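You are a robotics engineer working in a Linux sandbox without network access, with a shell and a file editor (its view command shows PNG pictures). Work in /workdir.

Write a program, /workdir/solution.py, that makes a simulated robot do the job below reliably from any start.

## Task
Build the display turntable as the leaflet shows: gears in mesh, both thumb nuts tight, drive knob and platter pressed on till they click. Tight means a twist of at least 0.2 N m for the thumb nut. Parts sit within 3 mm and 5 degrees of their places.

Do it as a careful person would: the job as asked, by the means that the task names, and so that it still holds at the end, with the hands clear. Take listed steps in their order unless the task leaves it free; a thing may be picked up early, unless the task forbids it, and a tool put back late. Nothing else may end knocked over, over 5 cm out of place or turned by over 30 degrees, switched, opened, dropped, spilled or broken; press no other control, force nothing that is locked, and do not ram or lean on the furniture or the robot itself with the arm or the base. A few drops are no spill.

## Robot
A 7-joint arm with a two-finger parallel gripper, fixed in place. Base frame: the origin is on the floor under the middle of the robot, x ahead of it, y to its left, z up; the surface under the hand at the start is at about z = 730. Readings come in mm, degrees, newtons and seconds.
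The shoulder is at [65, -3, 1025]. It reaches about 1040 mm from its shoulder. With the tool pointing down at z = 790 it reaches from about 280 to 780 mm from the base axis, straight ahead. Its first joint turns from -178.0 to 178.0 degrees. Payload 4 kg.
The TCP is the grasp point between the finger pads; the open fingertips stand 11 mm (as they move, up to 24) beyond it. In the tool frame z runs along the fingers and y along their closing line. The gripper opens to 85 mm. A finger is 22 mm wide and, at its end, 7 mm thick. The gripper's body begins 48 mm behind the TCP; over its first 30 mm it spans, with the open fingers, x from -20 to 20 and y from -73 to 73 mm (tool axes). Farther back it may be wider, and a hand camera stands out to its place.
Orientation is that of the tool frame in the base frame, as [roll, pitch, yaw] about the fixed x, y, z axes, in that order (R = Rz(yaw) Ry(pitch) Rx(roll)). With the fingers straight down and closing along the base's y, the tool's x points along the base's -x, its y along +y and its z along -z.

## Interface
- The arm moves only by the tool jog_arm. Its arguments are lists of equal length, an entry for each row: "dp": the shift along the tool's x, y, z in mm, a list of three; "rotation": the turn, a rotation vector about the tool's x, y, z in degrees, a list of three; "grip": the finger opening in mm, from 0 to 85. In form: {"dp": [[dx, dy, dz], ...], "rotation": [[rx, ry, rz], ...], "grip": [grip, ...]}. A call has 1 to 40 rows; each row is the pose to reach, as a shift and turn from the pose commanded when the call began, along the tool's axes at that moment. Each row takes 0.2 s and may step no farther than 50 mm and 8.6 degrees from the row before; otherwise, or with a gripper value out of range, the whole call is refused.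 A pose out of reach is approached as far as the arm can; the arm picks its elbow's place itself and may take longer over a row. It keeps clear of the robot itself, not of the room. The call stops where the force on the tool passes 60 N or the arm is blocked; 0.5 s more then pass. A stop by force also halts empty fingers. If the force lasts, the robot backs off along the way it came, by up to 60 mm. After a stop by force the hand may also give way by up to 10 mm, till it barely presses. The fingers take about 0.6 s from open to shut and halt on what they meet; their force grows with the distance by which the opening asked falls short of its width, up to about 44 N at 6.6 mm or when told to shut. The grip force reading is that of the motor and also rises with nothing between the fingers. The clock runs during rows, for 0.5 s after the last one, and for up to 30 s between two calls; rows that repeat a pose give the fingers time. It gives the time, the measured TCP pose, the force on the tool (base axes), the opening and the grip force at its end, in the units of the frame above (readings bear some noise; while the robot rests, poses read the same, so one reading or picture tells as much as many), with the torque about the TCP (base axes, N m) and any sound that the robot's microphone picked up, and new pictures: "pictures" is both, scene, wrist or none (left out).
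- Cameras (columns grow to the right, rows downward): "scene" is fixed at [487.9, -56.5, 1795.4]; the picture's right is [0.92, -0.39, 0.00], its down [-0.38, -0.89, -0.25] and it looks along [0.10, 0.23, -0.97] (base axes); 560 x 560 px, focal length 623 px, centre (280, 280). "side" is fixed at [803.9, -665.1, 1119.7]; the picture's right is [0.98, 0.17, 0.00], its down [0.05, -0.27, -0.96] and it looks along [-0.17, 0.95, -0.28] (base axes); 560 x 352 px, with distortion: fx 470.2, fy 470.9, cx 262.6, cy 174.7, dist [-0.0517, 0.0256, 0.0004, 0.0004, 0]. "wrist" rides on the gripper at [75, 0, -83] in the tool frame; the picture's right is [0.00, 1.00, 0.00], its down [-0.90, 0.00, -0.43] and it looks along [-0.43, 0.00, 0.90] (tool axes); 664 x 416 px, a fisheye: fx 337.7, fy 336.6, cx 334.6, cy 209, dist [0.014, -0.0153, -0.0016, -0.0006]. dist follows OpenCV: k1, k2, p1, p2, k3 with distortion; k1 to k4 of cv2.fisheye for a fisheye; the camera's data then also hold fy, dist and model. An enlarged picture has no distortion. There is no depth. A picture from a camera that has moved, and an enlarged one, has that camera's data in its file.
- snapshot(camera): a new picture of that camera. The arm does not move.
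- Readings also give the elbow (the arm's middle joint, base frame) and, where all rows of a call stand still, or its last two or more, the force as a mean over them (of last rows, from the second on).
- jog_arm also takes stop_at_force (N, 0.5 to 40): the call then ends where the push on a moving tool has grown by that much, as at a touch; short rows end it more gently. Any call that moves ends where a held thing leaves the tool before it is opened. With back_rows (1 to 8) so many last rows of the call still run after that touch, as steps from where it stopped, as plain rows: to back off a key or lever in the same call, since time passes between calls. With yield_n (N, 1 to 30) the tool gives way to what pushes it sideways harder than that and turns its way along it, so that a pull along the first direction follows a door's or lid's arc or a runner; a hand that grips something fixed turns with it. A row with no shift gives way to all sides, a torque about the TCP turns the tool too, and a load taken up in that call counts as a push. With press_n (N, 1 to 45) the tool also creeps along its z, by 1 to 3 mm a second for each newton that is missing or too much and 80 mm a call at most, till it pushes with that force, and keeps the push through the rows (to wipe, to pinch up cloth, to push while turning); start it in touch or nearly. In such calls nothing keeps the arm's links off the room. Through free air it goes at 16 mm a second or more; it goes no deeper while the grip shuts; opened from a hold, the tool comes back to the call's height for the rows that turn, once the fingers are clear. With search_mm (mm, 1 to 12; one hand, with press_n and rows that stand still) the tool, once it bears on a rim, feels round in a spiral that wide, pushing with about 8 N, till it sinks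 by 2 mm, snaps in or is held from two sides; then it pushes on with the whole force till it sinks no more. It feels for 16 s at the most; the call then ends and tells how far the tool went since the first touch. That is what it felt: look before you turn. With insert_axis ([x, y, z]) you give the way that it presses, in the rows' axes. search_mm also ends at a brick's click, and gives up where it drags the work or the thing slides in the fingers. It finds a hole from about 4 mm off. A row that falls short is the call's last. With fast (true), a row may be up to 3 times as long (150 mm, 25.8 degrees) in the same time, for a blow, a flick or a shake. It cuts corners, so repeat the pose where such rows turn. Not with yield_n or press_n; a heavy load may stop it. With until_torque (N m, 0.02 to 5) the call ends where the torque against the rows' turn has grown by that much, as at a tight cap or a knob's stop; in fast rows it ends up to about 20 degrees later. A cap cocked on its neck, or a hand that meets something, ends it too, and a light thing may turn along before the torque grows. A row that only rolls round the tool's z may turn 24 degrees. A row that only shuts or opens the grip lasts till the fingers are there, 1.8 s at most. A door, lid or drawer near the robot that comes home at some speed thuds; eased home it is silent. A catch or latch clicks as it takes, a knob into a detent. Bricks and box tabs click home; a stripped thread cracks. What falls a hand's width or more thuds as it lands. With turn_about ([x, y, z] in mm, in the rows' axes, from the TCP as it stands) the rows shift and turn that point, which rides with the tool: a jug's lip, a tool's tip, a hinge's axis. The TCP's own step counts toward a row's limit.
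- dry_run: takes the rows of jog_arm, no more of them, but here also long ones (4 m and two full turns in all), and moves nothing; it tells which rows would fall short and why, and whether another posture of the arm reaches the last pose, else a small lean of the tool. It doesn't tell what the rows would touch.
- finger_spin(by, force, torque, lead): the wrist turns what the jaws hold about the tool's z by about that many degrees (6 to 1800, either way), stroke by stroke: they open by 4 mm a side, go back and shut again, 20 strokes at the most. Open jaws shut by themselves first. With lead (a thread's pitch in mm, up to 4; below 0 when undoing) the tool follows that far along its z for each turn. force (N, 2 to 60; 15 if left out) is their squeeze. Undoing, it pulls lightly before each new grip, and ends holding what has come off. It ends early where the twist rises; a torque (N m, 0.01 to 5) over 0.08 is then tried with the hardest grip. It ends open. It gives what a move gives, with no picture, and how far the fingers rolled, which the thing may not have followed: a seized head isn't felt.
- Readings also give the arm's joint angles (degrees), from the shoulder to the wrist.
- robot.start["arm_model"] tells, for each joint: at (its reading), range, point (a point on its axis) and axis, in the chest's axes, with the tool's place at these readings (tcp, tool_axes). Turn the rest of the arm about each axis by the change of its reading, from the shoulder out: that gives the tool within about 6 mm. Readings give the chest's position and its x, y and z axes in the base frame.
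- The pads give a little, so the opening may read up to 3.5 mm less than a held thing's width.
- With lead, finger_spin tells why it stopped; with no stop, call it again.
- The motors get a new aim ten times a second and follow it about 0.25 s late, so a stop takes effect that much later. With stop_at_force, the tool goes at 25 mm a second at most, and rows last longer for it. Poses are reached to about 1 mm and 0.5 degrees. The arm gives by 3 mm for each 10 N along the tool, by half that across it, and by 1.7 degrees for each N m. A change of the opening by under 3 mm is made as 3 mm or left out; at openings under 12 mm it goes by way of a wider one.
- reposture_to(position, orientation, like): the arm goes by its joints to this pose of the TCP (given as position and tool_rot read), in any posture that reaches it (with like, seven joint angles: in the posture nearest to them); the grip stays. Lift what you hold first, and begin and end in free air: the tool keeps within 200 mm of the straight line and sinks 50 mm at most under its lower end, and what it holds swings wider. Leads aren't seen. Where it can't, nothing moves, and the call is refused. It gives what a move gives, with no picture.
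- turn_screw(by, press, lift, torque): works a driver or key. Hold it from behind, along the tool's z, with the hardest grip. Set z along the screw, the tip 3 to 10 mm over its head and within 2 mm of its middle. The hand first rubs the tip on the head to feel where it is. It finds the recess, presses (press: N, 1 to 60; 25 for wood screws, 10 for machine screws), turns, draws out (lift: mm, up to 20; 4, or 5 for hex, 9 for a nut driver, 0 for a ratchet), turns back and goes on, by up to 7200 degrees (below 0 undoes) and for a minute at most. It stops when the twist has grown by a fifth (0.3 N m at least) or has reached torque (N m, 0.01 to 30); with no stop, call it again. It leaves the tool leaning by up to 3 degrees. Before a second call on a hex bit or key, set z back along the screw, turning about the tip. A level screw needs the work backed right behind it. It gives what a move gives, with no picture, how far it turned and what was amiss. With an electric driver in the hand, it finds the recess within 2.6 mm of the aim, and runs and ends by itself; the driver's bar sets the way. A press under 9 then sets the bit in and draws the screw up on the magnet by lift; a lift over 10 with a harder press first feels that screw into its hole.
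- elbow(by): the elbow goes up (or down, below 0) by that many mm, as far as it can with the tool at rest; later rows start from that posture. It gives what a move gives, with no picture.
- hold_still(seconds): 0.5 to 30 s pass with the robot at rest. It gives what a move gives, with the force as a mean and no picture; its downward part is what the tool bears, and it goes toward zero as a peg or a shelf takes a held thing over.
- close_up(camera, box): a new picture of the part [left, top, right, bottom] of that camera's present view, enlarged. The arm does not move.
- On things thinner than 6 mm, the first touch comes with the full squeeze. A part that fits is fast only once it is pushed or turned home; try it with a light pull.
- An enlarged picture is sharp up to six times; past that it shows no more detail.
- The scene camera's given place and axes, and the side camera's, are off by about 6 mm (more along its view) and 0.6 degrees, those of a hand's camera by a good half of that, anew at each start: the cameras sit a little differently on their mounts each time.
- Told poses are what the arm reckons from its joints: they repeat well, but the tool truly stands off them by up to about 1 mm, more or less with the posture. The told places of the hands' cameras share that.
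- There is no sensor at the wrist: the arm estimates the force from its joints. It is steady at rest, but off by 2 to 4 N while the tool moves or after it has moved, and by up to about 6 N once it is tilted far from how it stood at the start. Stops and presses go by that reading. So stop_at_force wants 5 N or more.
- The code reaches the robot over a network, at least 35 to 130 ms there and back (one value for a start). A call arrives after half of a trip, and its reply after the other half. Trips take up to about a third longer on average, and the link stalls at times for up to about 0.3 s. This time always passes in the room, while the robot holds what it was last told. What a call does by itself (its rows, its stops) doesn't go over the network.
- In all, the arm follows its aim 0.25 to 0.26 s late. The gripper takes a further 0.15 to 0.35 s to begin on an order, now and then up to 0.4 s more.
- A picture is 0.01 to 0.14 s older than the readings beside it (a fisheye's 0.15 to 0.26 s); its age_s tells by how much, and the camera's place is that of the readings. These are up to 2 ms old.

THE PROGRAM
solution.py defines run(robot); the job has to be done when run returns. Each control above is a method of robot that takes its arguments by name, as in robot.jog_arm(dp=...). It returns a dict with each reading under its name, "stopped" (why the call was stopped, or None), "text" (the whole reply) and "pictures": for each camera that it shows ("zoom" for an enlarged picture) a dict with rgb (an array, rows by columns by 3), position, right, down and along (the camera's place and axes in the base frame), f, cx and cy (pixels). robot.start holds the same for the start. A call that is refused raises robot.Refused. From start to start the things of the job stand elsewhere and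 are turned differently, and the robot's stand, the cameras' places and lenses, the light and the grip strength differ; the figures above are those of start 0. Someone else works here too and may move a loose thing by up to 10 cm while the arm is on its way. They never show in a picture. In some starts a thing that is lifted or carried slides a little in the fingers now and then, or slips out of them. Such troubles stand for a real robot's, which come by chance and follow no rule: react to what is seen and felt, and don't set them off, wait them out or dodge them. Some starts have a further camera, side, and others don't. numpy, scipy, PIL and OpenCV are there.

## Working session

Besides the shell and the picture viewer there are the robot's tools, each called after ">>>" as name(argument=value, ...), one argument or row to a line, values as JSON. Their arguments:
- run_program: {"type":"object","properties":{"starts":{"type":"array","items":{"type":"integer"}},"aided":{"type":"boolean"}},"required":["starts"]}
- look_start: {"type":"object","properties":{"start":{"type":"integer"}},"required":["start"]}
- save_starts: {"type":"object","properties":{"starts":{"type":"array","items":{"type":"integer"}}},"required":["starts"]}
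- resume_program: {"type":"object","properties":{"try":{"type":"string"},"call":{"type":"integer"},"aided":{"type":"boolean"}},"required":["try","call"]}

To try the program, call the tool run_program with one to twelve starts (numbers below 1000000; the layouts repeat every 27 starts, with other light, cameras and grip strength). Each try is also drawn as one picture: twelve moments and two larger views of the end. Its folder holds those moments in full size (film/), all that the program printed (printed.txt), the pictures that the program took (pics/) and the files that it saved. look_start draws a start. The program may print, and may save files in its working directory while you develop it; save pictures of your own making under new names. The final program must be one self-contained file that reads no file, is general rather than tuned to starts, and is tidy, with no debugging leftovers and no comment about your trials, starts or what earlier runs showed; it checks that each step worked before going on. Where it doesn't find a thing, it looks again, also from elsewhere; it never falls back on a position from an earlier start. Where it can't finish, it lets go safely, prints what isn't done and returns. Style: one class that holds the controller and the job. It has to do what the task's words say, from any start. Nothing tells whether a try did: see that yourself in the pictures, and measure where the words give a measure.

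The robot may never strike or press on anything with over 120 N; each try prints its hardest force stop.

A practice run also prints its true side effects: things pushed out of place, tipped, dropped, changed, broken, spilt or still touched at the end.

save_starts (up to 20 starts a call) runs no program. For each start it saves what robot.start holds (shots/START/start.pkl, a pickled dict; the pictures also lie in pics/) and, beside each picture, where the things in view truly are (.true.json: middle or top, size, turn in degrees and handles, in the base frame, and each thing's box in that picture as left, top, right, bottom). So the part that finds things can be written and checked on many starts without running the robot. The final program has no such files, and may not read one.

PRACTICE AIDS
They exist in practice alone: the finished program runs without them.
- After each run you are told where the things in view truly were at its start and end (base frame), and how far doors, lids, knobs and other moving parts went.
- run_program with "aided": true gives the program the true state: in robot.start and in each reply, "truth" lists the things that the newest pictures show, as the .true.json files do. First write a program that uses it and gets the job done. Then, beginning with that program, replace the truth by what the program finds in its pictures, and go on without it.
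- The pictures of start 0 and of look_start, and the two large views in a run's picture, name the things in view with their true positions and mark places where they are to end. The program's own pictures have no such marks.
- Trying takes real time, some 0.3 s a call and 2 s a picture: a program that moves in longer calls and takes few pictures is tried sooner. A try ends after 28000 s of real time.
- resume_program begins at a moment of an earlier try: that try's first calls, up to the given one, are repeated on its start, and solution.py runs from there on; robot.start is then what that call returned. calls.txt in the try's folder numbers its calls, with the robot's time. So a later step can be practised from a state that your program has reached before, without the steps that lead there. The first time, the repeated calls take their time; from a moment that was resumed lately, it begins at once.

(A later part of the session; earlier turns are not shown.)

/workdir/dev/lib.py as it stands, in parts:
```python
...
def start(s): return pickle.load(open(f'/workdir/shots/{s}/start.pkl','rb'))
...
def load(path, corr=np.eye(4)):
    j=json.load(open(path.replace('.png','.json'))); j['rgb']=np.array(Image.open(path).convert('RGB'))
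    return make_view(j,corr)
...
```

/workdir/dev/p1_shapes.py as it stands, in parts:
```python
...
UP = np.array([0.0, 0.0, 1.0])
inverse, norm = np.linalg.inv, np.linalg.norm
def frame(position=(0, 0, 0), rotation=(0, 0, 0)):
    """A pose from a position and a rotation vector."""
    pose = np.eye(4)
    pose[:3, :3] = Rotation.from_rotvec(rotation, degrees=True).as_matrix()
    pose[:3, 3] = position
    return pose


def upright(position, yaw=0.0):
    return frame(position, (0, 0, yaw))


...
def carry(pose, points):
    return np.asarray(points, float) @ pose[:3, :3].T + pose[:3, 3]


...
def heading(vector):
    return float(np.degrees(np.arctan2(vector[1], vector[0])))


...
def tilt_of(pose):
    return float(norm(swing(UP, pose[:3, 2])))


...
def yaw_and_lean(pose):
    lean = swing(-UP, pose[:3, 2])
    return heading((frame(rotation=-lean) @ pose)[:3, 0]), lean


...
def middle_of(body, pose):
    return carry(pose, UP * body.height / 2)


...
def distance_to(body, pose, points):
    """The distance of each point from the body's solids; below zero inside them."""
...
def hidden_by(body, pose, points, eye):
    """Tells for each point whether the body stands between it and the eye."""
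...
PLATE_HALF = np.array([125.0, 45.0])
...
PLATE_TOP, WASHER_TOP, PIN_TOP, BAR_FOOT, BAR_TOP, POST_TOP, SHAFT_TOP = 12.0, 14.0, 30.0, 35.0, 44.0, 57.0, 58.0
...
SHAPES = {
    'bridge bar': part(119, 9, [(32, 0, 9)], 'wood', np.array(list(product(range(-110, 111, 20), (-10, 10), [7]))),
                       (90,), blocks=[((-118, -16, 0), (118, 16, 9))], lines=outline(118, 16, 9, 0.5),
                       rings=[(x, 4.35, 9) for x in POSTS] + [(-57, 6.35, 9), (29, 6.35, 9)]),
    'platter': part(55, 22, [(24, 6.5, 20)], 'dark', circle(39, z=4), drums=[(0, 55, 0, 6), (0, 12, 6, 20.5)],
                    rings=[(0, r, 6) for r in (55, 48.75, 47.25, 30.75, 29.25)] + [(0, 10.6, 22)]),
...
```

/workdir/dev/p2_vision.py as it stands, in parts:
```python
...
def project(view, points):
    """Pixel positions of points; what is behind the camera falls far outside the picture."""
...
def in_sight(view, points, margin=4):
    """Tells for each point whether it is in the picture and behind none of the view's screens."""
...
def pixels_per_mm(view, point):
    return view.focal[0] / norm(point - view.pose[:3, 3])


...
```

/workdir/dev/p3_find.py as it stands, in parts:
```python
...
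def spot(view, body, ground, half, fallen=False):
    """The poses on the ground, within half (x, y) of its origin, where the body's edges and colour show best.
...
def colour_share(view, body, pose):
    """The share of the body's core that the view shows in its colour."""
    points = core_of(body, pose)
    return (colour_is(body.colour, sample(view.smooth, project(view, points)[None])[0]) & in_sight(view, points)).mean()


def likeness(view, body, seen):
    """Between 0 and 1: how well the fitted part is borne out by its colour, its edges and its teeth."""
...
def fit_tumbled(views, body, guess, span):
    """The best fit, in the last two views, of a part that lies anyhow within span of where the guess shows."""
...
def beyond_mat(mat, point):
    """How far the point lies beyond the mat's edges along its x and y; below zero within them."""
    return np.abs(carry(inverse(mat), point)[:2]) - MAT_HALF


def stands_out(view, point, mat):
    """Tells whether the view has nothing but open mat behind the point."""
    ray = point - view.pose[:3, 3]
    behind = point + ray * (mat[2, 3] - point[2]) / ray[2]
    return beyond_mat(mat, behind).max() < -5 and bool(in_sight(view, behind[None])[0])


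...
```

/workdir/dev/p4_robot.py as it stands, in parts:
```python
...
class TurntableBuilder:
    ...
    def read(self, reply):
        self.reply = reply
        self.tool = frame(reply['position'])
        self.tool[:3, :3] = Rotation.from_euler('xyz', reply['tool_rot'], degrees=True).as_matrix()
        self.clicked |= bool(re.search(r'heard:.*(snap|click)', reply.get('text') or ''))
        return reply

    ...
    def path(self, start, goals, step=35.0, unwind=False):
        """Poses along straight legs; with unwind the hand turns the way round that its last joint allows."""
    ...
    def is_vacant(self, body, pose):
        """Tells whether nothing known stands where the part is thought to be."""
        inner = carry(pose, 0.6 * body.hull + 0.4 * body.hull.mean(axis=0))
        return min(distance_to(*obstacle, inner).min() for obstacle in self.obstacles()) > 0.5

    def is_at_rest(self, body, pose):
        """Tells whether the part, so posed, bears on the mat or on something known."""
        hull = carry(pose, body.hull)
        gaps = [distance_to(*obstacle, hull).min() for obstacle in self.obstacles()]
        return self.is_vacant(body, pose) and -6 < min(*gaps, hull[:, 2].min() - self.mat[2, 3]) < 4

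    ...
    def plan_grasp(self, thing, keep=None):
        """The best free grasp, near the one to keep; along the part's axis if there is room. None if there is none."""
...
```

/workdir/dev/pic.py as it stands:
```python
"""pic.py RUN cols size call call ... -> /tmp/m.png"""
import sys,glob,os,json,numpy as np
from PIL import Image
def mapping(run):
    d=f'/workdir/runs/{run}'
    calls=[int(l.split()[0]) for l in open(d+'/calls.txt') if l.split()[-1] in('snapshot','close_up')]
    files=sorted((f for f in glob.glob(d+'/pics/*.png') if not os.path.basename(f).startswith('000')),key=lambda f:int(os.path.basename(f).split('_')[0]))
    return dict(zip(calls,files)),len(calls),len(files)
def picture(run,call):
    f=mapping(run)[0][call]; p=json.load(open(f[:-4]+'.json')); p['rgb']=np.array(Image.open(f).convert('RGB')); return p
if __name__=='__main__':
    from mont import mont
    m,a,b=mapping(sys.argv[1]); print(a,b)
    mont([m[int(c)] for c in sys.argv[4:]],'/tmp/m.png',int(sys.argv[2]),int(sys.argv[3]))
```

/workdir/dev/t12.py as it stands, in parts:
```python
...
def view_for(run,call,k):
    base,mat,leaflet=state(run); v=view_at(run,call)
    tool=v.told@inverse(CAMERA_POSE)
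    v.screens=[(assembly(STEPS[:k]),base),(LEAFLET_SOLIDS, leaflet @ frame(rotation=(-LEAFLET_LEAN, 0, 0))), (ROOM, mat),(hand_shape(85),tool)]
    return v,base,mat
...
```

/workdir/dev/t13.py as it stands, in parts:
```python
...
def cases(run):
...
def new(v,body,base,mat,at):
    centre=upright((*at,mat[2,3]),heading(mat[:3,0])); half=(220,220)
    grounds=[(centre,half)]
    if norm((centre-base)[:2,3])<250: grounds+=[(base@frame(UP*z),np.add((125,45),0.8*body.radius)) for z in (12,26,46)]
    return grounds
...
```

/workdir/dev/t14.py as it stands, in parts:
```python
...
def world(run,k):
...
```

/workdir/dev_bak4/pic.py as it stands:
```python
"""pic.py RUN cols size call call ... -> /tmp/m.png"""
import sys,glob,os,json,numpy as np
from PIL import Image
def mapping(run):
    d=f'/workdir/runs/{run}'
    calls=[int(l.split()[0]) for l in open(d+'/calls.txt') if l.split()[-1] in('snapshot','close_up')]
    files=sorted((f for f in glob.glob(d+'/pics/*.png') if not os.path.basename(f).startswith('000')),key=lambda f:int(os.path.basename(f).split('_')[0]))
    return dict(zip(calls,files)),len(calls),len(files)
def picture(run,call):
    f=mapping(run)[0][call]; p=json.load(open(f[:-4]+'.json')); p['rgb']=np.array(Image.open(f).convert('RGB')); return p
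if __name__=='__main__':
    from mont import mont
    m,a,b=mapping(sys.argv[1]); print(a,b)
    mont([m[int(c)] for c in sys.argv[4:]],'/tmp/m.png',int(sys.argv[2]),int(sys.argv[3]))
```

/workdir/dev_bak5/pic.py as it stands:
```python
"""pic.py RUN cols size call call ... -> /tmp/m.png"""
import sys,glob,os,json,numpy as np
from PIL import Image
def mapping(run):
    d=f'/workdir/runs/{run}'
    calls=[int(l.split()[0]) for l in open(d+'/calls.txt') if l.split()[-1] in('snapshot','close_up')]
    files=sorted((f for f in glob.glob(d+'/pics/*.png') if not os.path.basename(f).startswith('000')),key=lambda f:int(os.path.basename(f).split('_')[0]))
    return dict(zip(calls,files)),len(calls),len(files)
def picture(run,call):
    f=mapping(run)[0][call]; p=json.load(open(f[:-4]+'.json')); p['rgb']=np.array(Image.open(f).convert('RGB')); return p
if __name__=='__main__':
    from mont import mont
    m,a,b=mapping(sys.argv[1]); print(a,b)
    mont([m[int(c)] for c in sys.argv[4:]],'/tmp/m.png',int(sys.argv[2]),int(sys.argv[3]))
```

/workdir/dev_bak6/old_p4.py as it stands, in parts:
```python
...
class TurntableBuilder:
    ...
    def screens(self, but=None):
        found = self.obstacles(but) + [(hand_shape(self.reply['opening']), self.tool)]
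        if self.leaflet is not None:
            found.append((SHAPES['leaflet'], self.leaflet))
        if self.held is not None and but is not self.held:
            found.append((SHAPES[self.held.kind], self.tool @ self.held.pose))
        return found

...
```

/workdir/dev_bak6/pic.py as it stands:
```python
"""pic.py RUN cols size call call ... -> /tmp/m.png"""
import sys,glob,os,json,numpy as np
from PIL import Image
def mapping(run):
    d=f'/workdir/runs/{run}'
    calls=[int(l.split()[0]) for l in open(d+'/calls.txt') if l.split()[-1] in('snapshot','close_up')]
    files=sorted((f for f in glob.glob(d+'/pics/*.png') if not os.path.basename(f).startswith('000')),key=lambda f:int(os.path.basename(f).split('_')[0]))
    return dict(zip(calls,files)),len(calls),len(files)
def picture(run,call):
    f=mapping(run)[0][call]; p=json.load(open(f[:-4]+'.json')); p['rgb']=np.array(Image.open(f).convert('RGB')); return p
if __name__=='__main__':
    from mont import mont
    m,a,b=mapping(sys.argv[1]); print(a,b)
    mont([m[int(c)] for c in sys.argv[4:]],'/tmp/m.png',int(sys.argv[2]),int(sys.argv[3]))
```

```bash
cd /workdir; python3 dev/pic.py 036_start28 2 750 73 75 77 96; head -n 28 runs/036_start63/log.txt | cut -c1-200
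```

```text
242 242
[1] bench (649.99 44.61 732.00 | yaw -89.27 tip 0.00 -0.00) <(693.26 45.67 732.00 | yaw -89.19 tip 0.00 0.00) sup 0.75 n 72>
[3] find base scene <(617.01 43.04 732.47 | yaw -88.77 tip 0.03 0.08) sup 0.93 n 390>
  #4 elbow by=300 -> [469.4, 4.1, 1029.7] F[-1.3, 0.0, -0.9] Tz-0.05 w85.1 q[146, -18, 138, 93, 12, 73, 170] t5.9 ['out of reach, approached as far as the arm can: row 1']
  #5 jog_arm dp=29 grip=85.00 -> [594.7, 42.8, 902.3] F[-2.8, 0.0, -0.2] Tz0.06 w85.1 q[160, -43, 139, 81, 29, 67, -23] t12.2 
[6] calibration view 0 0 <(615.35 45.24 732.93 | yaw -89.35 tip 0.13 -0.05) sup 0.96 n 383>
  #7 elbow by=300 -> [594.7, 42.5, 902.5] F[-2.4, -1.0, 1.0] Tz-0.06 w85.1 q[168, -40, 156, 80, 17, 64, -14] t16.6 ['out of reach, approached as far as the arm can: row 1']
  #8 jog_arm dp=7 grip=85.00 -> [599.1, -18.7, 889.5] F[-1.3, 0.4, 1.2] Tz-0.14 w85.1 q[141, -51, 137, 76, 8, 67, 5] t18.6 
[9] calibration view 0 25 <(615.16 45.14 732.96 | yaw -89.32 tip 0.18 -0.20) sup 0.99 n 380>
  #10 elbow by=300 -> [599.1, -18.8, 889.3] F[-1.9, -1.5, 1.0] Tz-0.1 w85.1 q[152, -46, 161, 76, -11, 68, 19] t20.5 ['out of reach, approached as far as the arm can: row 1']
  #11 jog_arm dp=12 grip=85.00 -> [609.6, -36.3, 880.9] F[-2.1, -0.5, -0.1] Tz-0.24 w85.1 q[140, -54, 135, 72, 11, 70, 64] t23.5 
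[12] calibration view 60 25 <(615.23 44.15 732.49 | yaw -89.34 tip 0.13 -0.07) sup 0.92 n 379>
  #13 elbow by=300 -> [609.5, -35.7, 880.9] F[-2.3, -1.8, 1.1] Tz-0.2 w85.1 q[155, -48, 169, 72, -16, 72, 83] t25.7 ['out of reach, approached as far as the arm can: row 1']
  #14 jog_arm dp=13 grip=85.00 -> [619.1, 22.7, 902.8] F[-3.3, 0.3, 0.7] Tz0.02 w85.1 q[159, -46, 140, 75, 30, 69, 79] t28.9 
[15] calibration view 100 0 <(616.20 43.60 732.40 | yaw -89.40 tip 0.15 0.20) sup 0.95 n 389>
  #16 elbow by=300 -> [619.2, 22.8, 903.0] F[-2.7, -1.3, -1.4] Tz-0.04 w85.1 q[166, -43, 154, 75, 19, 66, 87] t30.5 ['out of reach, approached as far as the arm can: row 1']
  #17 jog_arm dp=21 grip=85.00 -> [588.8, 106.2, 888.2] F[-2.7, 0.6, -0.8] Tz0.27 w85.1 q[175, -57, 122, 76, 64, 92, -57] t35.3 
[18] calibration view 0 -25 <(615.66 45.16 732.38 | yaw -89.44 tip 0.07 -0.12) sup 0.92 n 380>
  #19 elbow by=300 -> [588.8, 106.2, 888.3] F[-2.7, 0.7, -0.9] Tz0.27 w85.1 q[175, -57, 122, 76, 64, 92, -57] t36.4 ['out of reach, approached as far as the arm can: row 1']
  #20 jog_arm dp=12 grip=85.00 -> [599.8, 126.1, 880.1] F[-2.9, -1.4, -1.6] Tz0.32 w85.1 q[175, -66, 108, 72, 75, 103, -120] t39.4 
[21] calibration view -60 -25 <(616.50 45.81 731.86 | yaw -89.35 tip -0.10 -0.02) sup 0.96 n 385>
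  #22 elbow by=300 -> [599.8, 126.1, 880.3] F[-2.9, -1.4, -1.5] Tz0.33 w85.1 q[175, -66, 108, 72, 75, 103, -120] t40.6 ['out of reach, approached as far as the arm can: row 1']
  #23 jog_arm dp=13 grip=85.00 -> [619.9, 67.0, 902.9] F[-2.1, 0.6, -2.0] Tz0.05 w85.1 q[153, -64, 99, 74, 63, 89, -145] t43.8 
[24] calibration view -100 0 <(617.04 45.69 732.66 | yaw -89.38 tip -0.25 -0.32) sup 0.96 n 385>
[24] calibrated (0.00 -0.13 -0.30 | yaw 0.54 tip -0.00 -0.19) [0.19, -0.0, 0.54] (616.43 44.71 732.66 | yaw -89.85 tip 0.00 0.00) 0.19
  #25 elbow by=300 -> [620.1, 67.5, 902.6] F[-2.5, -1.9, 2.1] Tz-0.07 w85.1 q[173, -43, 158, 74, 16, 67, -115] t46.9 ['out of reach, approached as far as the arm can: row 1']
  #26 jog_arm dp=21 grip=85.00 -> [613.2, 42.0, 926.8] F[-3.5, -0.5, -0.4] Tz-0.02 w85.1 q[144, -40, 119, 100, 54, 49, -45] t51.7 
[27] leaflet <(693.71 47.07 732.66 | yaw -90.40 tip 0.00 0.00) sup 0.61 n 56>
  #28 elbow by=300 -> [613.3, 42.2, 927.1] F[-1.7, -1.5, 0.6] Tz0.14 w85.1 q[166, -28, 157, 99, 18, 36, -17] t54.1 ['out of reach, approached as far as the arm can: row 1']
```

View /tmp/m.png

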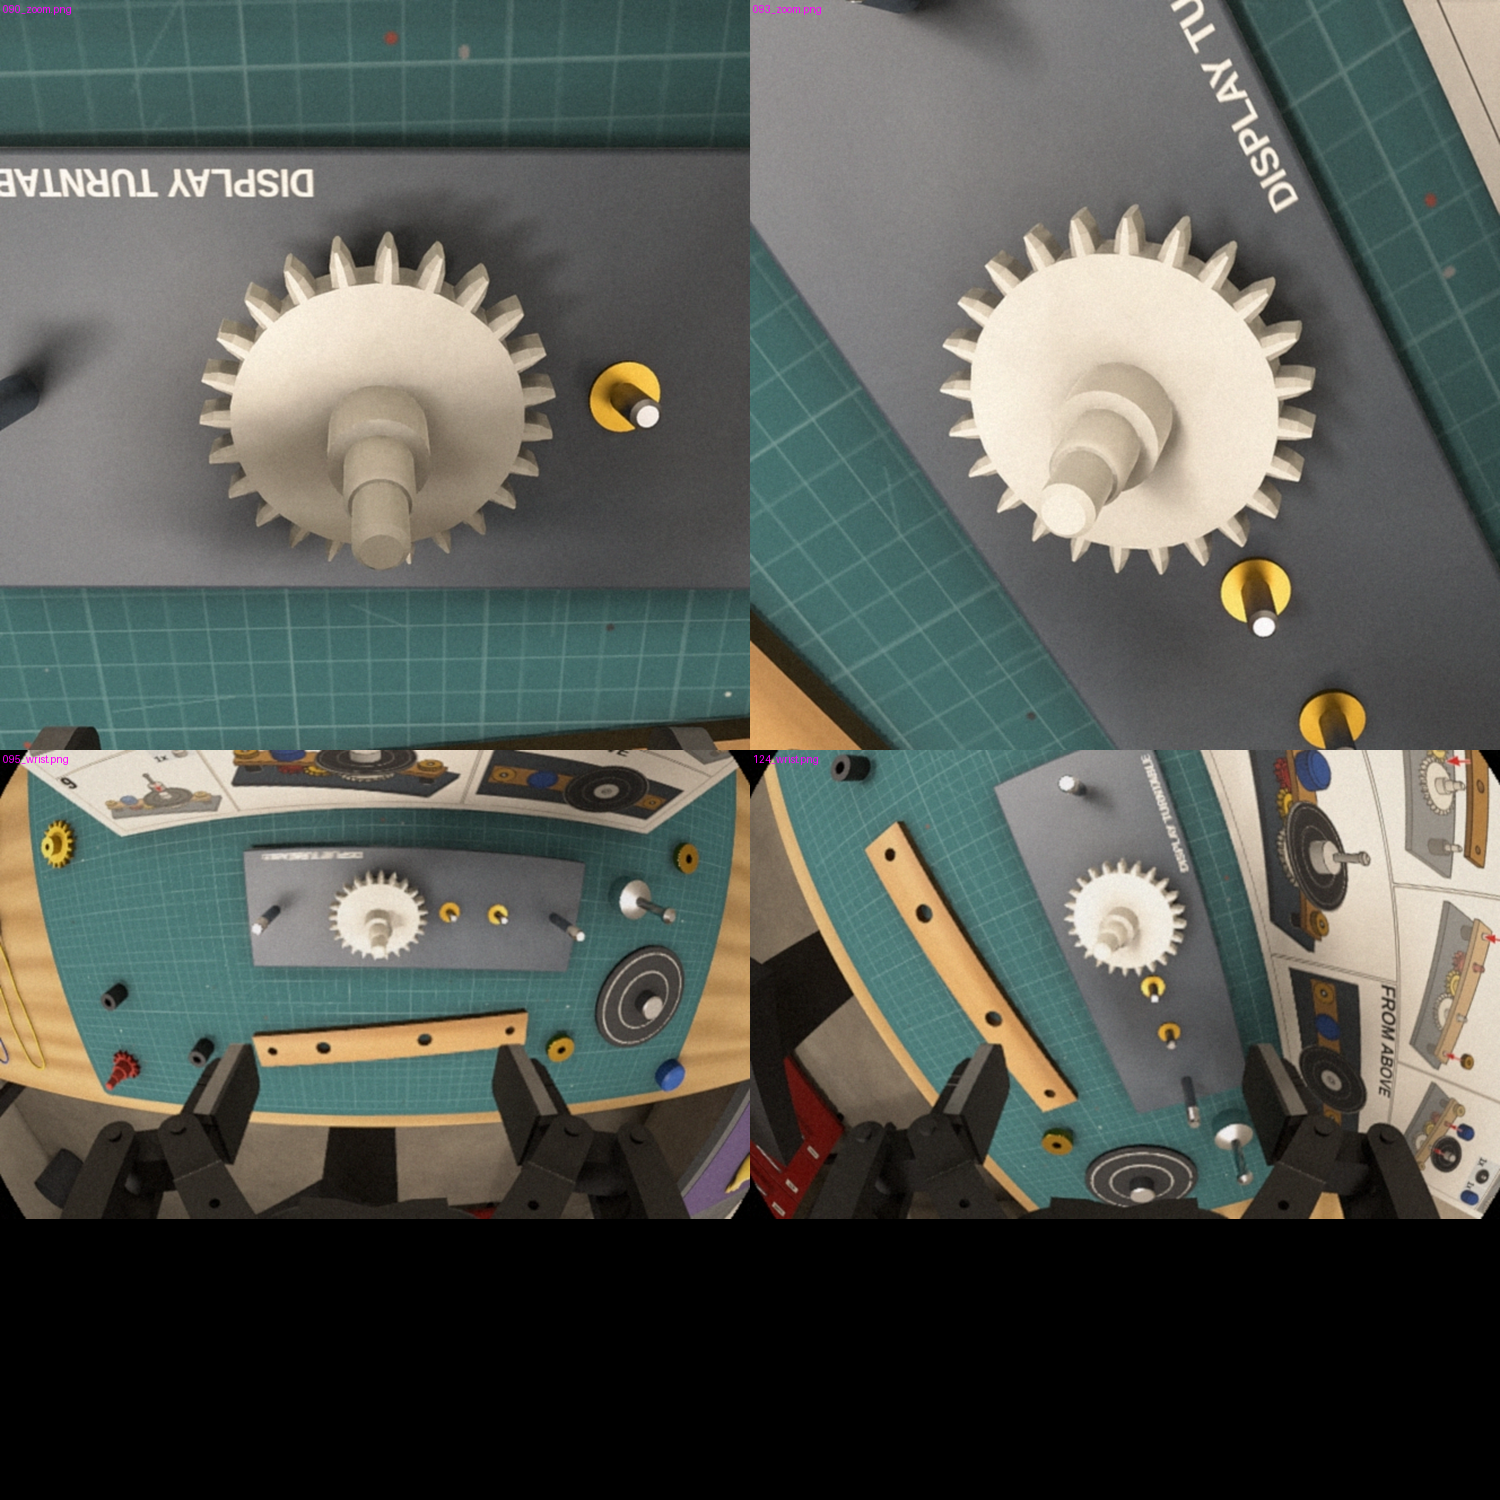

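>>> save_starts(
  starts=[1080,1081,1082,1083,1084,1085,1086,1087,1088,1089,1090,1091,1092,1093,1094,1095,1096,1097,1098,1099],
)

```text
shots/1080: start.pkl, pics/000_scene.true.json, pics/000_wrist.true.json, pics/000_side.true.json
shots/1081: start.pkl, pics/000_scene.true.json, pics/000_wrist.true.json, pics/000_side.true.json
shots/1082: start.pkl, pics/000_scene.true.json, pics/000_wrist.true.json, pics/000_side.true.json
shots/1083: start.pkl, pics/000_scene.true.json, pics/000_wrist.true.json, pics/000_side.true.json
shots/1084: start.pkl, pics/000_scene.true.json, pics/000_wrist.true.json, pics/000_side.true.json
shots/1085: start.pkl, pics/000_scene.true.json, pics/000_wrist.true.json, pics/000_side.true.json
shots/1086: start.pkl, pics/000_scene.true.json, pics/000_wrist.true.json, pics/000_side.true.json
shots/1087: start.pkl, pics/000_scene.true.json, pics/000_wrist.true.json, pics/000_side.true.json
shots/1088: start.pkl, pics/000_scene.true.json, pics/000_wrist.true.json, pics/000_side.true.json
shots/1089: start.pkl, pics/000_scene.true.json, pics/000_wrist.true.json, pics/000_side.true.json
shots/1090: start.pkl, pics/000_scene.true.json, pics/000_wrist.true.json, pics/000_side.true.json
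shots/1091: start.pkl, pics/000_scene.true.json, pics/000_wrist.true.json, pics/000_side.true.json
shots/1092: start.pkl, pics/000_scene.true.json, pics/000_wrist.true.json, pics/000_side.true.json
shots/1093: start.pkl, pics/000_scene.true.json, pics/000_wrist.true.json, pics/000_side.true.json
shots/1094: start.pkl, pics/000_scene.true.json, pics/000_wrist.true.json, pics/000_side.true.json
shots/1095: start.pkl, pics/000_scene.true.json, pics/000_wrist.true.json, pics/000_side.true.json
shots/1096: start.pkl, pics/000_scene.true.json, pics/000_wrist.true.json, pics/000_side.true.json
shots/1097: start.pkl, pics/000_scene.true.json, pics/000_wrist.true.json, pics/000_side.true.json
shots/1098: start.pkl, pics/000_scene.true.json, pics/000_wrist.true.json, pics/000_side.true.json
shots/1099: start.pkl, pics/000_scene.true.json, pics/000_wrist.true.json, pics/000_side.true.json
```

>>> save_starts(
  starts=[1107,1108,1109,1110,1111,1112,1113,1114,1115,1116,1117,1118,1119,1120,1121,1122,1123,1124,1125,1126],
)

```text
shots/1107: start.pkl, pics/000_scene.true.json, pics/000_wrist.true.json, pics/000_side.true.json
shots/1108: start.pkl, pics/000_scene.true.json, pics/000_wrist.true.json, pics/000_side.true.json
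shots/1109: start.pkl, pics/000_scene.true.json, pics/000_wrist.true.json, pics/000_side.true.json
shots/1110: start.pkl, pics/000_scene.true.json, pics/000_wrist.true.json, pics/000_side.true.json
shots/1111: start.pkl, pics/000_scene.true.json, pics/000_wrist.true.json, pics/000_side.true.json
shots/1112: start.pkl, pics/000_scene.true.json, pics/000_wrist.true.json, pics/000_side.true.json
shots/1113: start.pkl, pics/000_scene.true.json, pics/000_wrist.true.json, pics/000_side.true.json
shots/1114: start.pkl, pics/000_scene.true.json, pics/000_wrist.true.json, pics/000_side.true.json
shots/1115: start.pkl, pics/000_scene.true.json, pics/000_wrist.true.json, pics/000_side.true.json
shots/1116: start.pkl, pics/000_scene.true.json, pics/000_wrist.true.json, pics/000_side.true.json
shots/1117: start.pkl, pics/000_scene.true.json, pics/000_wrist.true.json, pics/000_side.true.json
shots/1118: start.pkl, pics/000_scene.true.json, pics/000_wrist.true.json, pics/000_side.true.json
shots/1119: start.pkl, pics/000_scene.true.json, pics/000_wrist.true.json, pics/000_side.true.json
shots/1120: start.pkl, pics/000_scene.true.json, pics/000_wrist.true.json, pics/000_side.true.json
shots/1121: start.pkl, pics/000_scene.true.json, pics/000_wrist.true.json, pics/000_side.true.json
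shots/1122: start.pkl, pics/000_scene.true.json, pics/000_wrist.true.json, pics/000_side.true.json
shots/1123: start.pkl, pics/000_scene.true.json, pics/000_wrist.true.json, pics/000_side.true.json
shots/1124: start.pkl, pics/000_scene.true.json, pics/000_wrist.true.json, pics/000_side.true.json
shots/1125: start.pkl, pics/000_scene.true.json, pics/000_wrist.true.json, pics/000_side.true.json
shots/1126: start.pkl, pics/000_scene.true.json, pics/000_wrist.true.json, pics/000_side.true.json
```

```bash
cd /workdir; python3 - <<'E'
import pickle,glob,re,numpy as np
for s in sorted(int(p.split('/')[1]) for p in glob.glob('shots/*/start.pkl')):
    d=pickle.load(open(f'shots/{s}/start.pkl','rb'))
    print(s,s%27,np.round(d['joint angles']).astype(int).tolist(),np.round(d['position']).astype(int).tolist(),np.round(d['tool_rot']).astype(int).tolist(),np.round(d['chest position']).astype(int).tolist())
print(d['arm_model']['range'])
for f in sorted(glob.glob('runs/0[123]*/log.txt')):
    Q=np.array([eval(q) for q in re.findall(r' q(\[.*?\])',open(f).read())])
    if len(Q) and (np.abs(Q[:,2]).max()>70 or Q[:,1].min()<0 or np.abs(Q[:,4]).max()>100): print(f,Q[0],Q.min(0),Q.max(0))
E
```

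```text
0 0 [61, 20, 1, 91, 0, 69, 120] [275, 383, 999] [180, 0, -180] [0, 0, 1025]
1 1 [85, 20, -2, 81, 1, 79, 93] [89, 451, 1052] [-180, 0, -180] [0, 0, 1025]
2 2 [-25, 37, -54, 83, 30, 76, 150] [541, 47, 980] [-180, 0, -180] [0, 0, 1025]
3 3 [-34, 24, -72, 101, 24, 73, 136] [403, 116, 1012] [180, 0, 180] [0, 0, 1025]
4 4 [33, 16, -11, 91, 3, 73, 136] [370, 273, 1030] [180, 0, -180] [0, 0, 1025]
5 5 [-41, 23, -71, 91, 22, 82, 148] [438, 56, 1061] [-180, 0, 180] [0, 0, 1025]
6 6 [56, 18, -1, 91, 0, 72, 123] [292, 356, 1018] [-180, 0, -180] [0, 0, 1025]
7 7 [59, 12, 0, 91, 0, 76, 121] [264, 340, 1053] [-180, 0, -180] [0, 0, 1025]
8 8 [23, 27, -17, 73, 8, 81, 140] [469, 274, 1044] [180, 0, 180] [0, 0, 1025]
9 9 [2, 28, 40, 79, -18, 79, -142] [511, -185, 1021] [-180, 0, -180] [0, 0, 1025]
10 10 [0, 20, -40, 93, 13, 72, 138] [416, 196, 1017] [-180, 0, 180] [0, 0, 1025]
11 11 [19, 28, -22, 75, 10, 80, 139] [476, 263, 1034] [-180, 0, -180] [0, 0, 1025]
12 12 [34, 26, -10, 85, 4, 70, 136] [420, 310, 986] [180, 0, 180] [0, 0, 1025]
13 13 [-30, 16, -61, 93, 14, 80, 147] [407, 112, 1068] [180, 0, 180] [0, 0, 1025]
14 14 [49, 15, -1, 85, 0, 80, 130] [332, 318, 1066] [180, 0, -180] [0, 0, 1025]
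15 15 [75, 18, 0, 86, 0, 75, 104] [167, 424, 1034] [-180, 0, 180] [0, 0, 1025]
16 16 [17, 21, 40, 86, -14, 78, -155] [494, -84, 1038] [-180, 0, 180] [0, 0, 1025]
17 17 [47, 29, 0, 80, 0, 71, 134] [404, 364, 982] [180, 0, -180] [0, 0, 1025]
18 18 [69, 20, -5, 89, 2, 71, 106] [194, 417, 1010] [180, 0, 180] [0, 0, 1025]
19 19 [-33, 27, -72, 85, 26, 87, 141] [450, 92, 1080] [-180, 0, -180] [0, 0, 1025]
1080 0 [-16, 25, -50, 92, 20, 72, 142] [461, 133, 1005] [180, 0, -180] [0, 0, 1025]
1081 1 [38, 19, -9, 96, 3, 66, 132] [358, 293, 987] [-180, 0, -180] [0, 0, 1025]
1082 2 [-32, 23, -62, 92, 21, 77, 148] [446, 78, 1036] [-180, 0, -180] [0, 0, 1025]
1083 3 [32, 22, -9, 73, 4, 85, 140] [433, 287, 1079] [-180, 0, 180] [0, 0, 1025]
1084 4 [130, -42, 88, 97, 42, 86, 133] [460, 31, 1018] [-180, 0, 180] [0, 0, 1025]
1085 5 [84, 19, 5, 79, -2, 82, 100] [128, 442, 1069] [180, 0, -180] [0, 0, 1025]
1086 6 [28, 16, -15, 92, 4, 72, 136] [378, 262, 1024] [180, 0, 180] [0, 0, 1025]
1087 7 [-47, 41, -94, 87, 42, 95, 136] [460, 9, 1068] [180, 0, 180] [0, 0, 1025]
1088 8 [70, 20, -1, 92, 0, 68, 108] [199, 414, 994] [-180, 0, 180] [0, 0, 1025]
1089 9 [-36, 27, -60, 80, 23, 86, 158] [490, 9, 1074] [180, 0, 180] [0, 0, 1025]
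1090 10 [124, -44, 80, 92, 44, 95, 137] [460, -19, 1052] [-180, 0, 180] [0, 0, 1025]
1091 11 [87, 29, 0, 79, 0, 73, 93] [83, 501, 991] [-180, 0, 180] [0, 0, 1025]
1092 12 [73, 18, 2, 84, -1, 78, 109] [194, 416, 1048] [-180, 0, -180] [0, 0, 1025]
1093 13 [68, 18, 0, 94, 0, 68, 112] [216, 392, 995] [-180, 0, -180] [0, 0, 1025]
1094 14 [90, 21, -1, 93, 0, 66, 90] [58, 439, 980] [180, 0, 180] [0, 0, 1025]
1095 15 [19, 29, 43, 80, -20, 79, -156] [540, -62, 1021] [-180, 0, 180] [0, 0, 1025]
1096 16 [117, -45, 82, 94, 44, 93, 144] [456, -67, 1040] [180, 0, 180] [0, 0, 1025]
1097 17 [76, 19, -2, 85, 1, 76, 102] [153, 434, 1035] [180, 0, -180] [0, 0, 1025]
1098 18 [15, 28, -25, 74, 11, 81, 141] [484, 247, 1042] [-180, 0, -180] [0, 0, 1025]
1099 19 [71, 18, 0, 92, 0, 70, 109] [197, 404, 1005] [180, 0, -180] [0, 0, 1025]
1107 0 [46, 11, 0, 98, 0, 71, 134] [321, 273, 1028] [180, 0, -180] [0, 0, 1025]
1108 1 [-37, 23, -62, 88, 20, 81, 154] [458, 40, 1060] [-180, 0, -180] [0, 0, 1025]
1109 2 [75, 19, -4, 81, 1, 81, 101] [150, 435, 1064] [180, 0, -180] [0, 0, 1025]
1110 3 [18, 30, 43, 84, -21, 74, -153] [539, -71, 991] [180, 0, -180] [0, 0, 1025]
1111 4 [-1, 28, 38, 78, -17, 79, -141] [506, -198, 1025] [180, 0, -180] [0, 0, 1025]
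1112 5 [118, -44, 80, 91, 44, 96, 144] [456, -63, 1059] [-180, 0, 180] [0, 0, 1025]
1113 6 [40, 16, -4, 90, 1, 74, 135] [359, 288, 1035] [180, 0, 180] [0, 0, 1025]
1114 7 [49, 17, -2, 91, 1, 72, 129] [327, 324, 1022] [180, 0, -180] [0, 0, 1025]
1115 8 [-26, 38, -54, 83, 31, 75, 150] [542, 40, 973] [-180, 0, -180] [0, 0, 1025]
1116 9 [20, 27, -20, 74, 9, 81, 141] [477, 260, 1041] [-180, 0, -180] [0, 0, 1025]
1117 10 [8, 31, -32, 83, 17, 70, 138] [491, 226, 972] [-180, 0, 180] [0, 0, 1025]
1118 11 [39, 16, -8, 95, 2, 69, 133] [349, 289, 1007] [180, 0, 180] [0, 0, 1025]
1119 12 [45, 16, -2, 90, 0, 74, 133] [346, 303, 1037] [180, 0, -180] [0, 0, 1025]
1120 13 [76, 19, -4, 80, 1, 81, 100] [148, 435, 1067] [180, 0, -180] [0, 0, 1025]
1121 14 [65, 18, -1, 86, 0, 76, 114] [238, 394, 1040] [-180, 0, 180] [0, 0, 1025]
1122 15 [123, -42, 81, 94, 42, 93, 137] [448, -8, 1053] [180, 0, 180] [0, 0, 1025]
1123 16 [50, 22, -6, 90, 2, 69, 123] [316, 366, 992] [180, 0, 180] [0, 0, 1025]
1124 17 [14, 20, -28, 82, 9, 81, 138] [426, 238, 1062] [-180, 0, -180] [0, 0, 1025]
1125 18 [83, 20, -4, 81, 1, 79, 94] [97, 449, 1052] [-180, 0, 180] [0, 0, 1025]
1126 19 [64, 19, 0, 91, 0, 70, 116] [250, 386, 1007] [180, 0, 180] [0, 0, 1025]
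[[-175.0, 175.0], [-126.0, 126.0], [-175.0, 175.0], [2.0, 145.0], [-175.0, 175.0], [-117.0, 117.0], [-175.0, 175.0]]
runs/019_start18/log.txt [ 48  54  27  50 -22  80  18] [  -7   36  -64   19 -176    3 -160] [ 72 126  97 129   9  91 138]
runs/031_start9/log.txt [  -5   27   28   79  -13   78 -147] [ -53   -5  -50   17  -76   -1 -167] [ 80  83  54 142  51 109 121]
runs/036_start30/log.txt [ 48  56  30  46 -24  82  26] [  -3   36  -41   16  -44   29 -161] [ 75  89  75  96  55  94 123]
runs/036_start45/log.txt [ 48  55  31  49 -25  81  20] [   2   16  -55   16  -39    0 -161] [ 92  98  81 121  68  90 114]
runs/036_start63/log.txt [146 -18 138  93  12  73 170] [ 137  -70   83   56  -16   36 -145] [176 -18 169 109  76 103 170]
```

```bash
cd /workdir; cat dev/t13.py; cat > /tmp/t.py <<'E'
import sys; sys.path.insert(0,'/workdir/dev')
from t14 import *
from t12 import view_for
run='036_start28'; b=world(run,0); body=SHAPES['white gear']
for call in (77,96):
    v=view_for(run,call,0)[0]
    g=upright((509,439,b.mat[2,3]),heading(b.mat[:3,0])),(220,220)
    grounds=[g]+[(b.base @ frame(UP * z), PLATE_HALF + 0.8 * body.radius) for z in (PLATE_TOP, 26, 46)]
    found=[e for gr in grounds for e in spot(v,body,*gr,True)]
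    found=sorted([(m,p) for m,p in found if colour_share(v,body,p)>0.4 and b.is_vacant(body,p)],key=lambda e:-e[0])
    for i,(m,p) in enumerate(found):
        mid=middle_of(body,p); d=norm(project(v,mid)-project(v,np.array((505,435,779.))))
        if i<8 or d<12: print(i,round(float(m),2),mid.round(),round(tilt_of(p)),stands_out(v,mid,b.mat),round(d))
v1=view_for(run,73,0)[0]; v2=view_for(run,75,0)[0]
s=fit_tumbled([v1],body,b.base@frame((29,0,25)),20); print(s.support,s.count,middle_of(body,s.pose),tilt_of(s.pose),likeness(v1,body,s))
s=fit_tumbled([v1,v2],body,s.pose,20); print(s.support,s.count,middle_of(body,s.pose),tilt_of(s.pose),likeness(v2,body,s),b.is_at_rest(body,s.pose))
t=SimpleNamespace(kind='white gear',pose=s.pose); b.loose=[t]; g=b.plan_grasp(t); print(g.slant,g.gap,g.grip,yaw_and_lean(g.grasp))
E
python3 /tmp/t.py
```

```text
"""rank of the true fallen part among the candidates"""
import sys; sys.path.insert(0,'/workdir/dev')
from lib import *
from pic import mapping
from t12 import state, view_for
from multiprocessing import Pool
cv2.setNumThreads(1)
def cases(run):
    L=open(f'/workdir/runs/{run}/log.txt').read().split('\n'); out=[]; M=mapping(run)[0]
    k=-1 if run.startswith('024') else 5
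    for i,l in enumerate(L):
        if m:=re.match(r'\[(\d+)\] dropped (.*?) \((\S+) (\S+)',l):
            k+=1; kind=m.group(2); at=np.array([float(m.group(3)),float(m.group(4))]); n=int(m.group(1))
            T=[]
            for l2 in L[i+1:i+8]:
                if t:=re.match(r'\[(\d+)\]    truth .*? (\[.*?\]) tilt (\S+)',l2): T.append((np.array(eval(t.group(2))),eval(t.group(3)) or 0))
            base=state(run)[0]
            T=[t for t in T if not any(norm(carry(base,(s.x,0,s.seat+SHAPES[s.kind].height/2))-t[0])<4 for s in STEPS[:k] if s.kind==kind)]
            if not T: continue
            c,tilt=min(T,key=lambda t:norm(t[0][:2]-at))
            end=next((int(re.match(r'\[(\d+)',x).group(1)) for x in L[i+1:] if re.match(r'\[\d+\] plan',x)),n+40)
            calls=[x for x in M if n+3<x<end and M[x].endswith('wrist.png')][:3]
            out+=[(run,x,kind,k,c,tilt,at) for x in calls]
    return out
def old(v,body,base,mat,at):
    centre=upright((*at,mat[2,3]),heading(mat[:3,0])); half=(220,220)
    grounds=[(centre,half),(shifted(centre,UP*PLATE_TOP),half)]
    if norm((centre-base)[:2,3])<250: grounds+=[(base@frame(UP*z),(135,65)) for z in (26,46)]
    return grounds
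def new(v,body,base,mat,at):
    centre=upright((*at,mat[2,3]),heading(mat[:3,0])); half=(220,220)
    grounds=[(centre,half)]
    if norm((centre-base)[:2,3])<250: grounds+=[(base@frame(UP*z),np.add((125,45),0.8*body.radius)) for z in (12,26,46)]
    return grounds
def one(case):
    run,call,kind,k,c,tilt,at=case; body=SHAPES[kind]
    v,base,mat=view_for(run,call,k)
    if not in_sight(v,(c+UP*8)[None])[0]: return None
    found=[e for g in (new if 'new' in sys.argv else old)(v,body,base,mat,at) for e in spot(v,body,*g,True)]
    pixels=[]; rank=None
    found=sorted(found,key=lambda e:-e[0])[:150]
    for m,pose in sorted(found,key=lambda e:-e[0]-0.2*stands_out(v,middle_of(body,e[1]),mat)):
        pixel=project(v,middle_of(body,pose)); inner=carry(pose,0.6*body.hull+0.4*body.hull.mean(axis=0))
        if 'new' in sys.argv and beyond_mat(mat,pose[:3,3]).max()>60: continue
        if all(norm(pixel-o)>12 for o in pixels) and colour_share(v,body,pose)>0.4 and min(distance_to(*o,inner).min() for o in v.screens[:3])>0.5:
            pixels.append(pixel)
            if norm(pixel-project(v,c))<20*pixels_per_mm(v,c): rank=len(pixels); break
            if len(pixels)>40: break
    return run,call,kind,tilt,np.round(carry(inverse(base),c)).tolist(),rank
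if __name__=='__main__':
    runs=[r.split('/')[-1] for r in sorted(glob.glob('/workdir/runs/024_*')+glob.glob('/workdir/runs/031_*'))]
    C=[c for r in runs for c in cases(r)]
    with Pool(2) as p: R=[r for r in p.map(one,C,1) if r]
    for r in R:
        if r[-1]!=1: print(r)
    print(len(R),'rank1',sum(r[-1]==1 for r in R),'top5',sum(r[-1] is not None and r[-1]<=5 for r in R))
0 0.53 [500. 430. 761.] 127 False 2
1 0.45 [503. 434. 795.] 127 False 10
2 0.45 [505. 436. 780.] 0 False 1
3 0.4 [554. 475. 765.] 90 True 91
4 0.39 [510. 479. 777.] 90 False 63
5 0.39 [551. 478. 777.] 90 True 90
6 0.39 [526. 513. 765.] 90 True 115
7 0.38 [538. 507. 777.] 90 True 115
0 0.43 [505. 436. 780.] 0 False 1
1 0.41 [515. 434. 775.] 127 False 17
2 0.41 [503. 473. 765.] 90 False 71
3 0.4 [497. 476. 791.] 90 False 73
4 0.39 [501. 474. 777.] 90 False 72
5 0.39 [515. 440. 795.] 127 False 23
6 0.39 [503. 445. 800.] 0 False 6
7 0.39 [518. 448. 795.] 127 False 34
0.5454545454545454 198 [507.1312509  437.44671004 776.50412008] 6.633082841243064 0.6390122865851438
0.9381443298969072 389 [505.13454837 435.39002987 779.06512809] 15.511908837345588 1.0 False
0.0 17.17809034417008 (18, 8, 20) (44.28177319152292, array([ 11.41277813, -10.50560856,   0.        ]))
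```

```bash
cd /workdir; cat > dev/t13b.py <<'E'
import sys; sys.path.insert(0,'/workdir/dev')
from t13 import *
BON=(0,0.1,0.15,0.2)
def one(case):
    run,call,kind,k,c,tilt,at=case; body=SHAPES[kind]
    v,base,mat=view_for(run,call,k)
    if not in_sight(v,(c+UP*8)[None])[0]: return None
    found=[e for g in new(v,body,base,mat,at) for e in spot(v,body,*g,True)]
    found=sorted(found,key=lambda e:-e[0])[:150]; F=[]
    for m,pose in found:
        mid=middle_of(body,pose); inner=carry(pose,0.6*body.hull+0.4*body.hull.mean(axis=0))
        if beyond_mat(mat,pose[:3,3]).max()>60: continue
        if colour_share(v,body,pose)>0.4 and min(distance_to(*o,inner).min() for o in v.screens[:3])>0.5:
            ray=mid-v.pose[:3,3]; behind=mid+ray*(mat[2,3]-mid[2])/ray[2]
            F.append((m,project(v,mid),stands_out(v,mid,mat),hidden_by(*v.screens[0],behind[None],v.pose[:3,3])[0]))
    ranks=[]
    for bon in BON:
        pixels=[]; rank=99
        for m,pixel,so,ob in sorted(F,key=lambda e:-e[0]-0.2*e[2]-bon*e[3]):
            if all(norm(pixel-o)>12 for o in pixels):
                pixels.append(pixel)
                if norm(pixel-project(v,c))<20*pixels_per_mm(v,c): rank=len(pixels); break
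        ranks.append(rank)
    return run,call,kind,tilt,np.round(carry(inverse(base),c)).tolist(),ranks
if __name__=='__main__':
    runs=[r.split('/')[-1] for r in sorted(glob.glob('/workdir/runs/024_*')+glob.glob('/workdir/runs/031_*'))]
    C=[c for r in runs for c in cases(r)]+[('036_start28',x,'white gear',0,np.array((505,435,779.)),15,np.array((509,439.))) for x in (77,96,113)]
    with Pool(2) as p: R=[r for r in p.map(one,C,1) if r]
    for r in R:
        if max(r[-1])>1: print(r)
    K=np.array([r[-1] for r in R]); print(len(R),(K==1).sum(0),(K<=5).sum(0))
E
time python3 dev/t13b.py
```

```text
('024_start0', 64, 'white gear', 51, [89.0, 33.0, 51.0], [1, 1, 2, 2])
('024_start0', 112, 'yellow gear', 0, [-50.0, 29.0, 22.0], [3, 1, 1, 1])
('024_start0', 201, 'spacer', 0, [141.0, 42.0, 11.0], [2, 2, 2, 2])
('024_start0', 256, 'spacer', 90, [216.0, 52.0, 8.0], [1, 1, 1, 2])
('024_start2', 61, 'white gear', 0, [-220.0, 8.0, 22.0], [1, 1, 2, 3])
('024_start4', 242, 'spacer', 90, [-97.0, -75.0, 9.0], [2, 2, 2, 2])
('024_start6', 189, 'red gear', 0, [-228.0, -31.0, 22.0], [2, 2, 2, 2])
('024_start6', 230, 'spacer', 0, [-114.0, -113.0, 11.0], [2, 2, 2, 2])
('031_start10', 233, 'thumb nut', 180, [-110.0, 89.0, 6.0], [2, 2, 2, 2])
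('031_start9', 193, 'thumb nut', 90, [-113.0, -58.0, 11.0], [2, 2, 2, 3])
('031_start9', 211, 'thumb nut', 90, [-113.0, -58.0, 11.0], [3, 4, 6, 18])
('036_start28', 77, 'white gear', 15, [29.0, 6.0, 47.0], [10, 1, 1, 1])
('036_start28', 96, 'white gear', 15, [29.0, 6.0, 47.0], [6, 5, 3, 1])
('036_start28', 113, 'white gear', 15, [29.0, 6.0, 47.0], [8, 8, 8, 3])
56 [45 47 45 45] [53 55 54 55]
real	1m42.460s
user	3m18.093s
sys	0m3.141s
```

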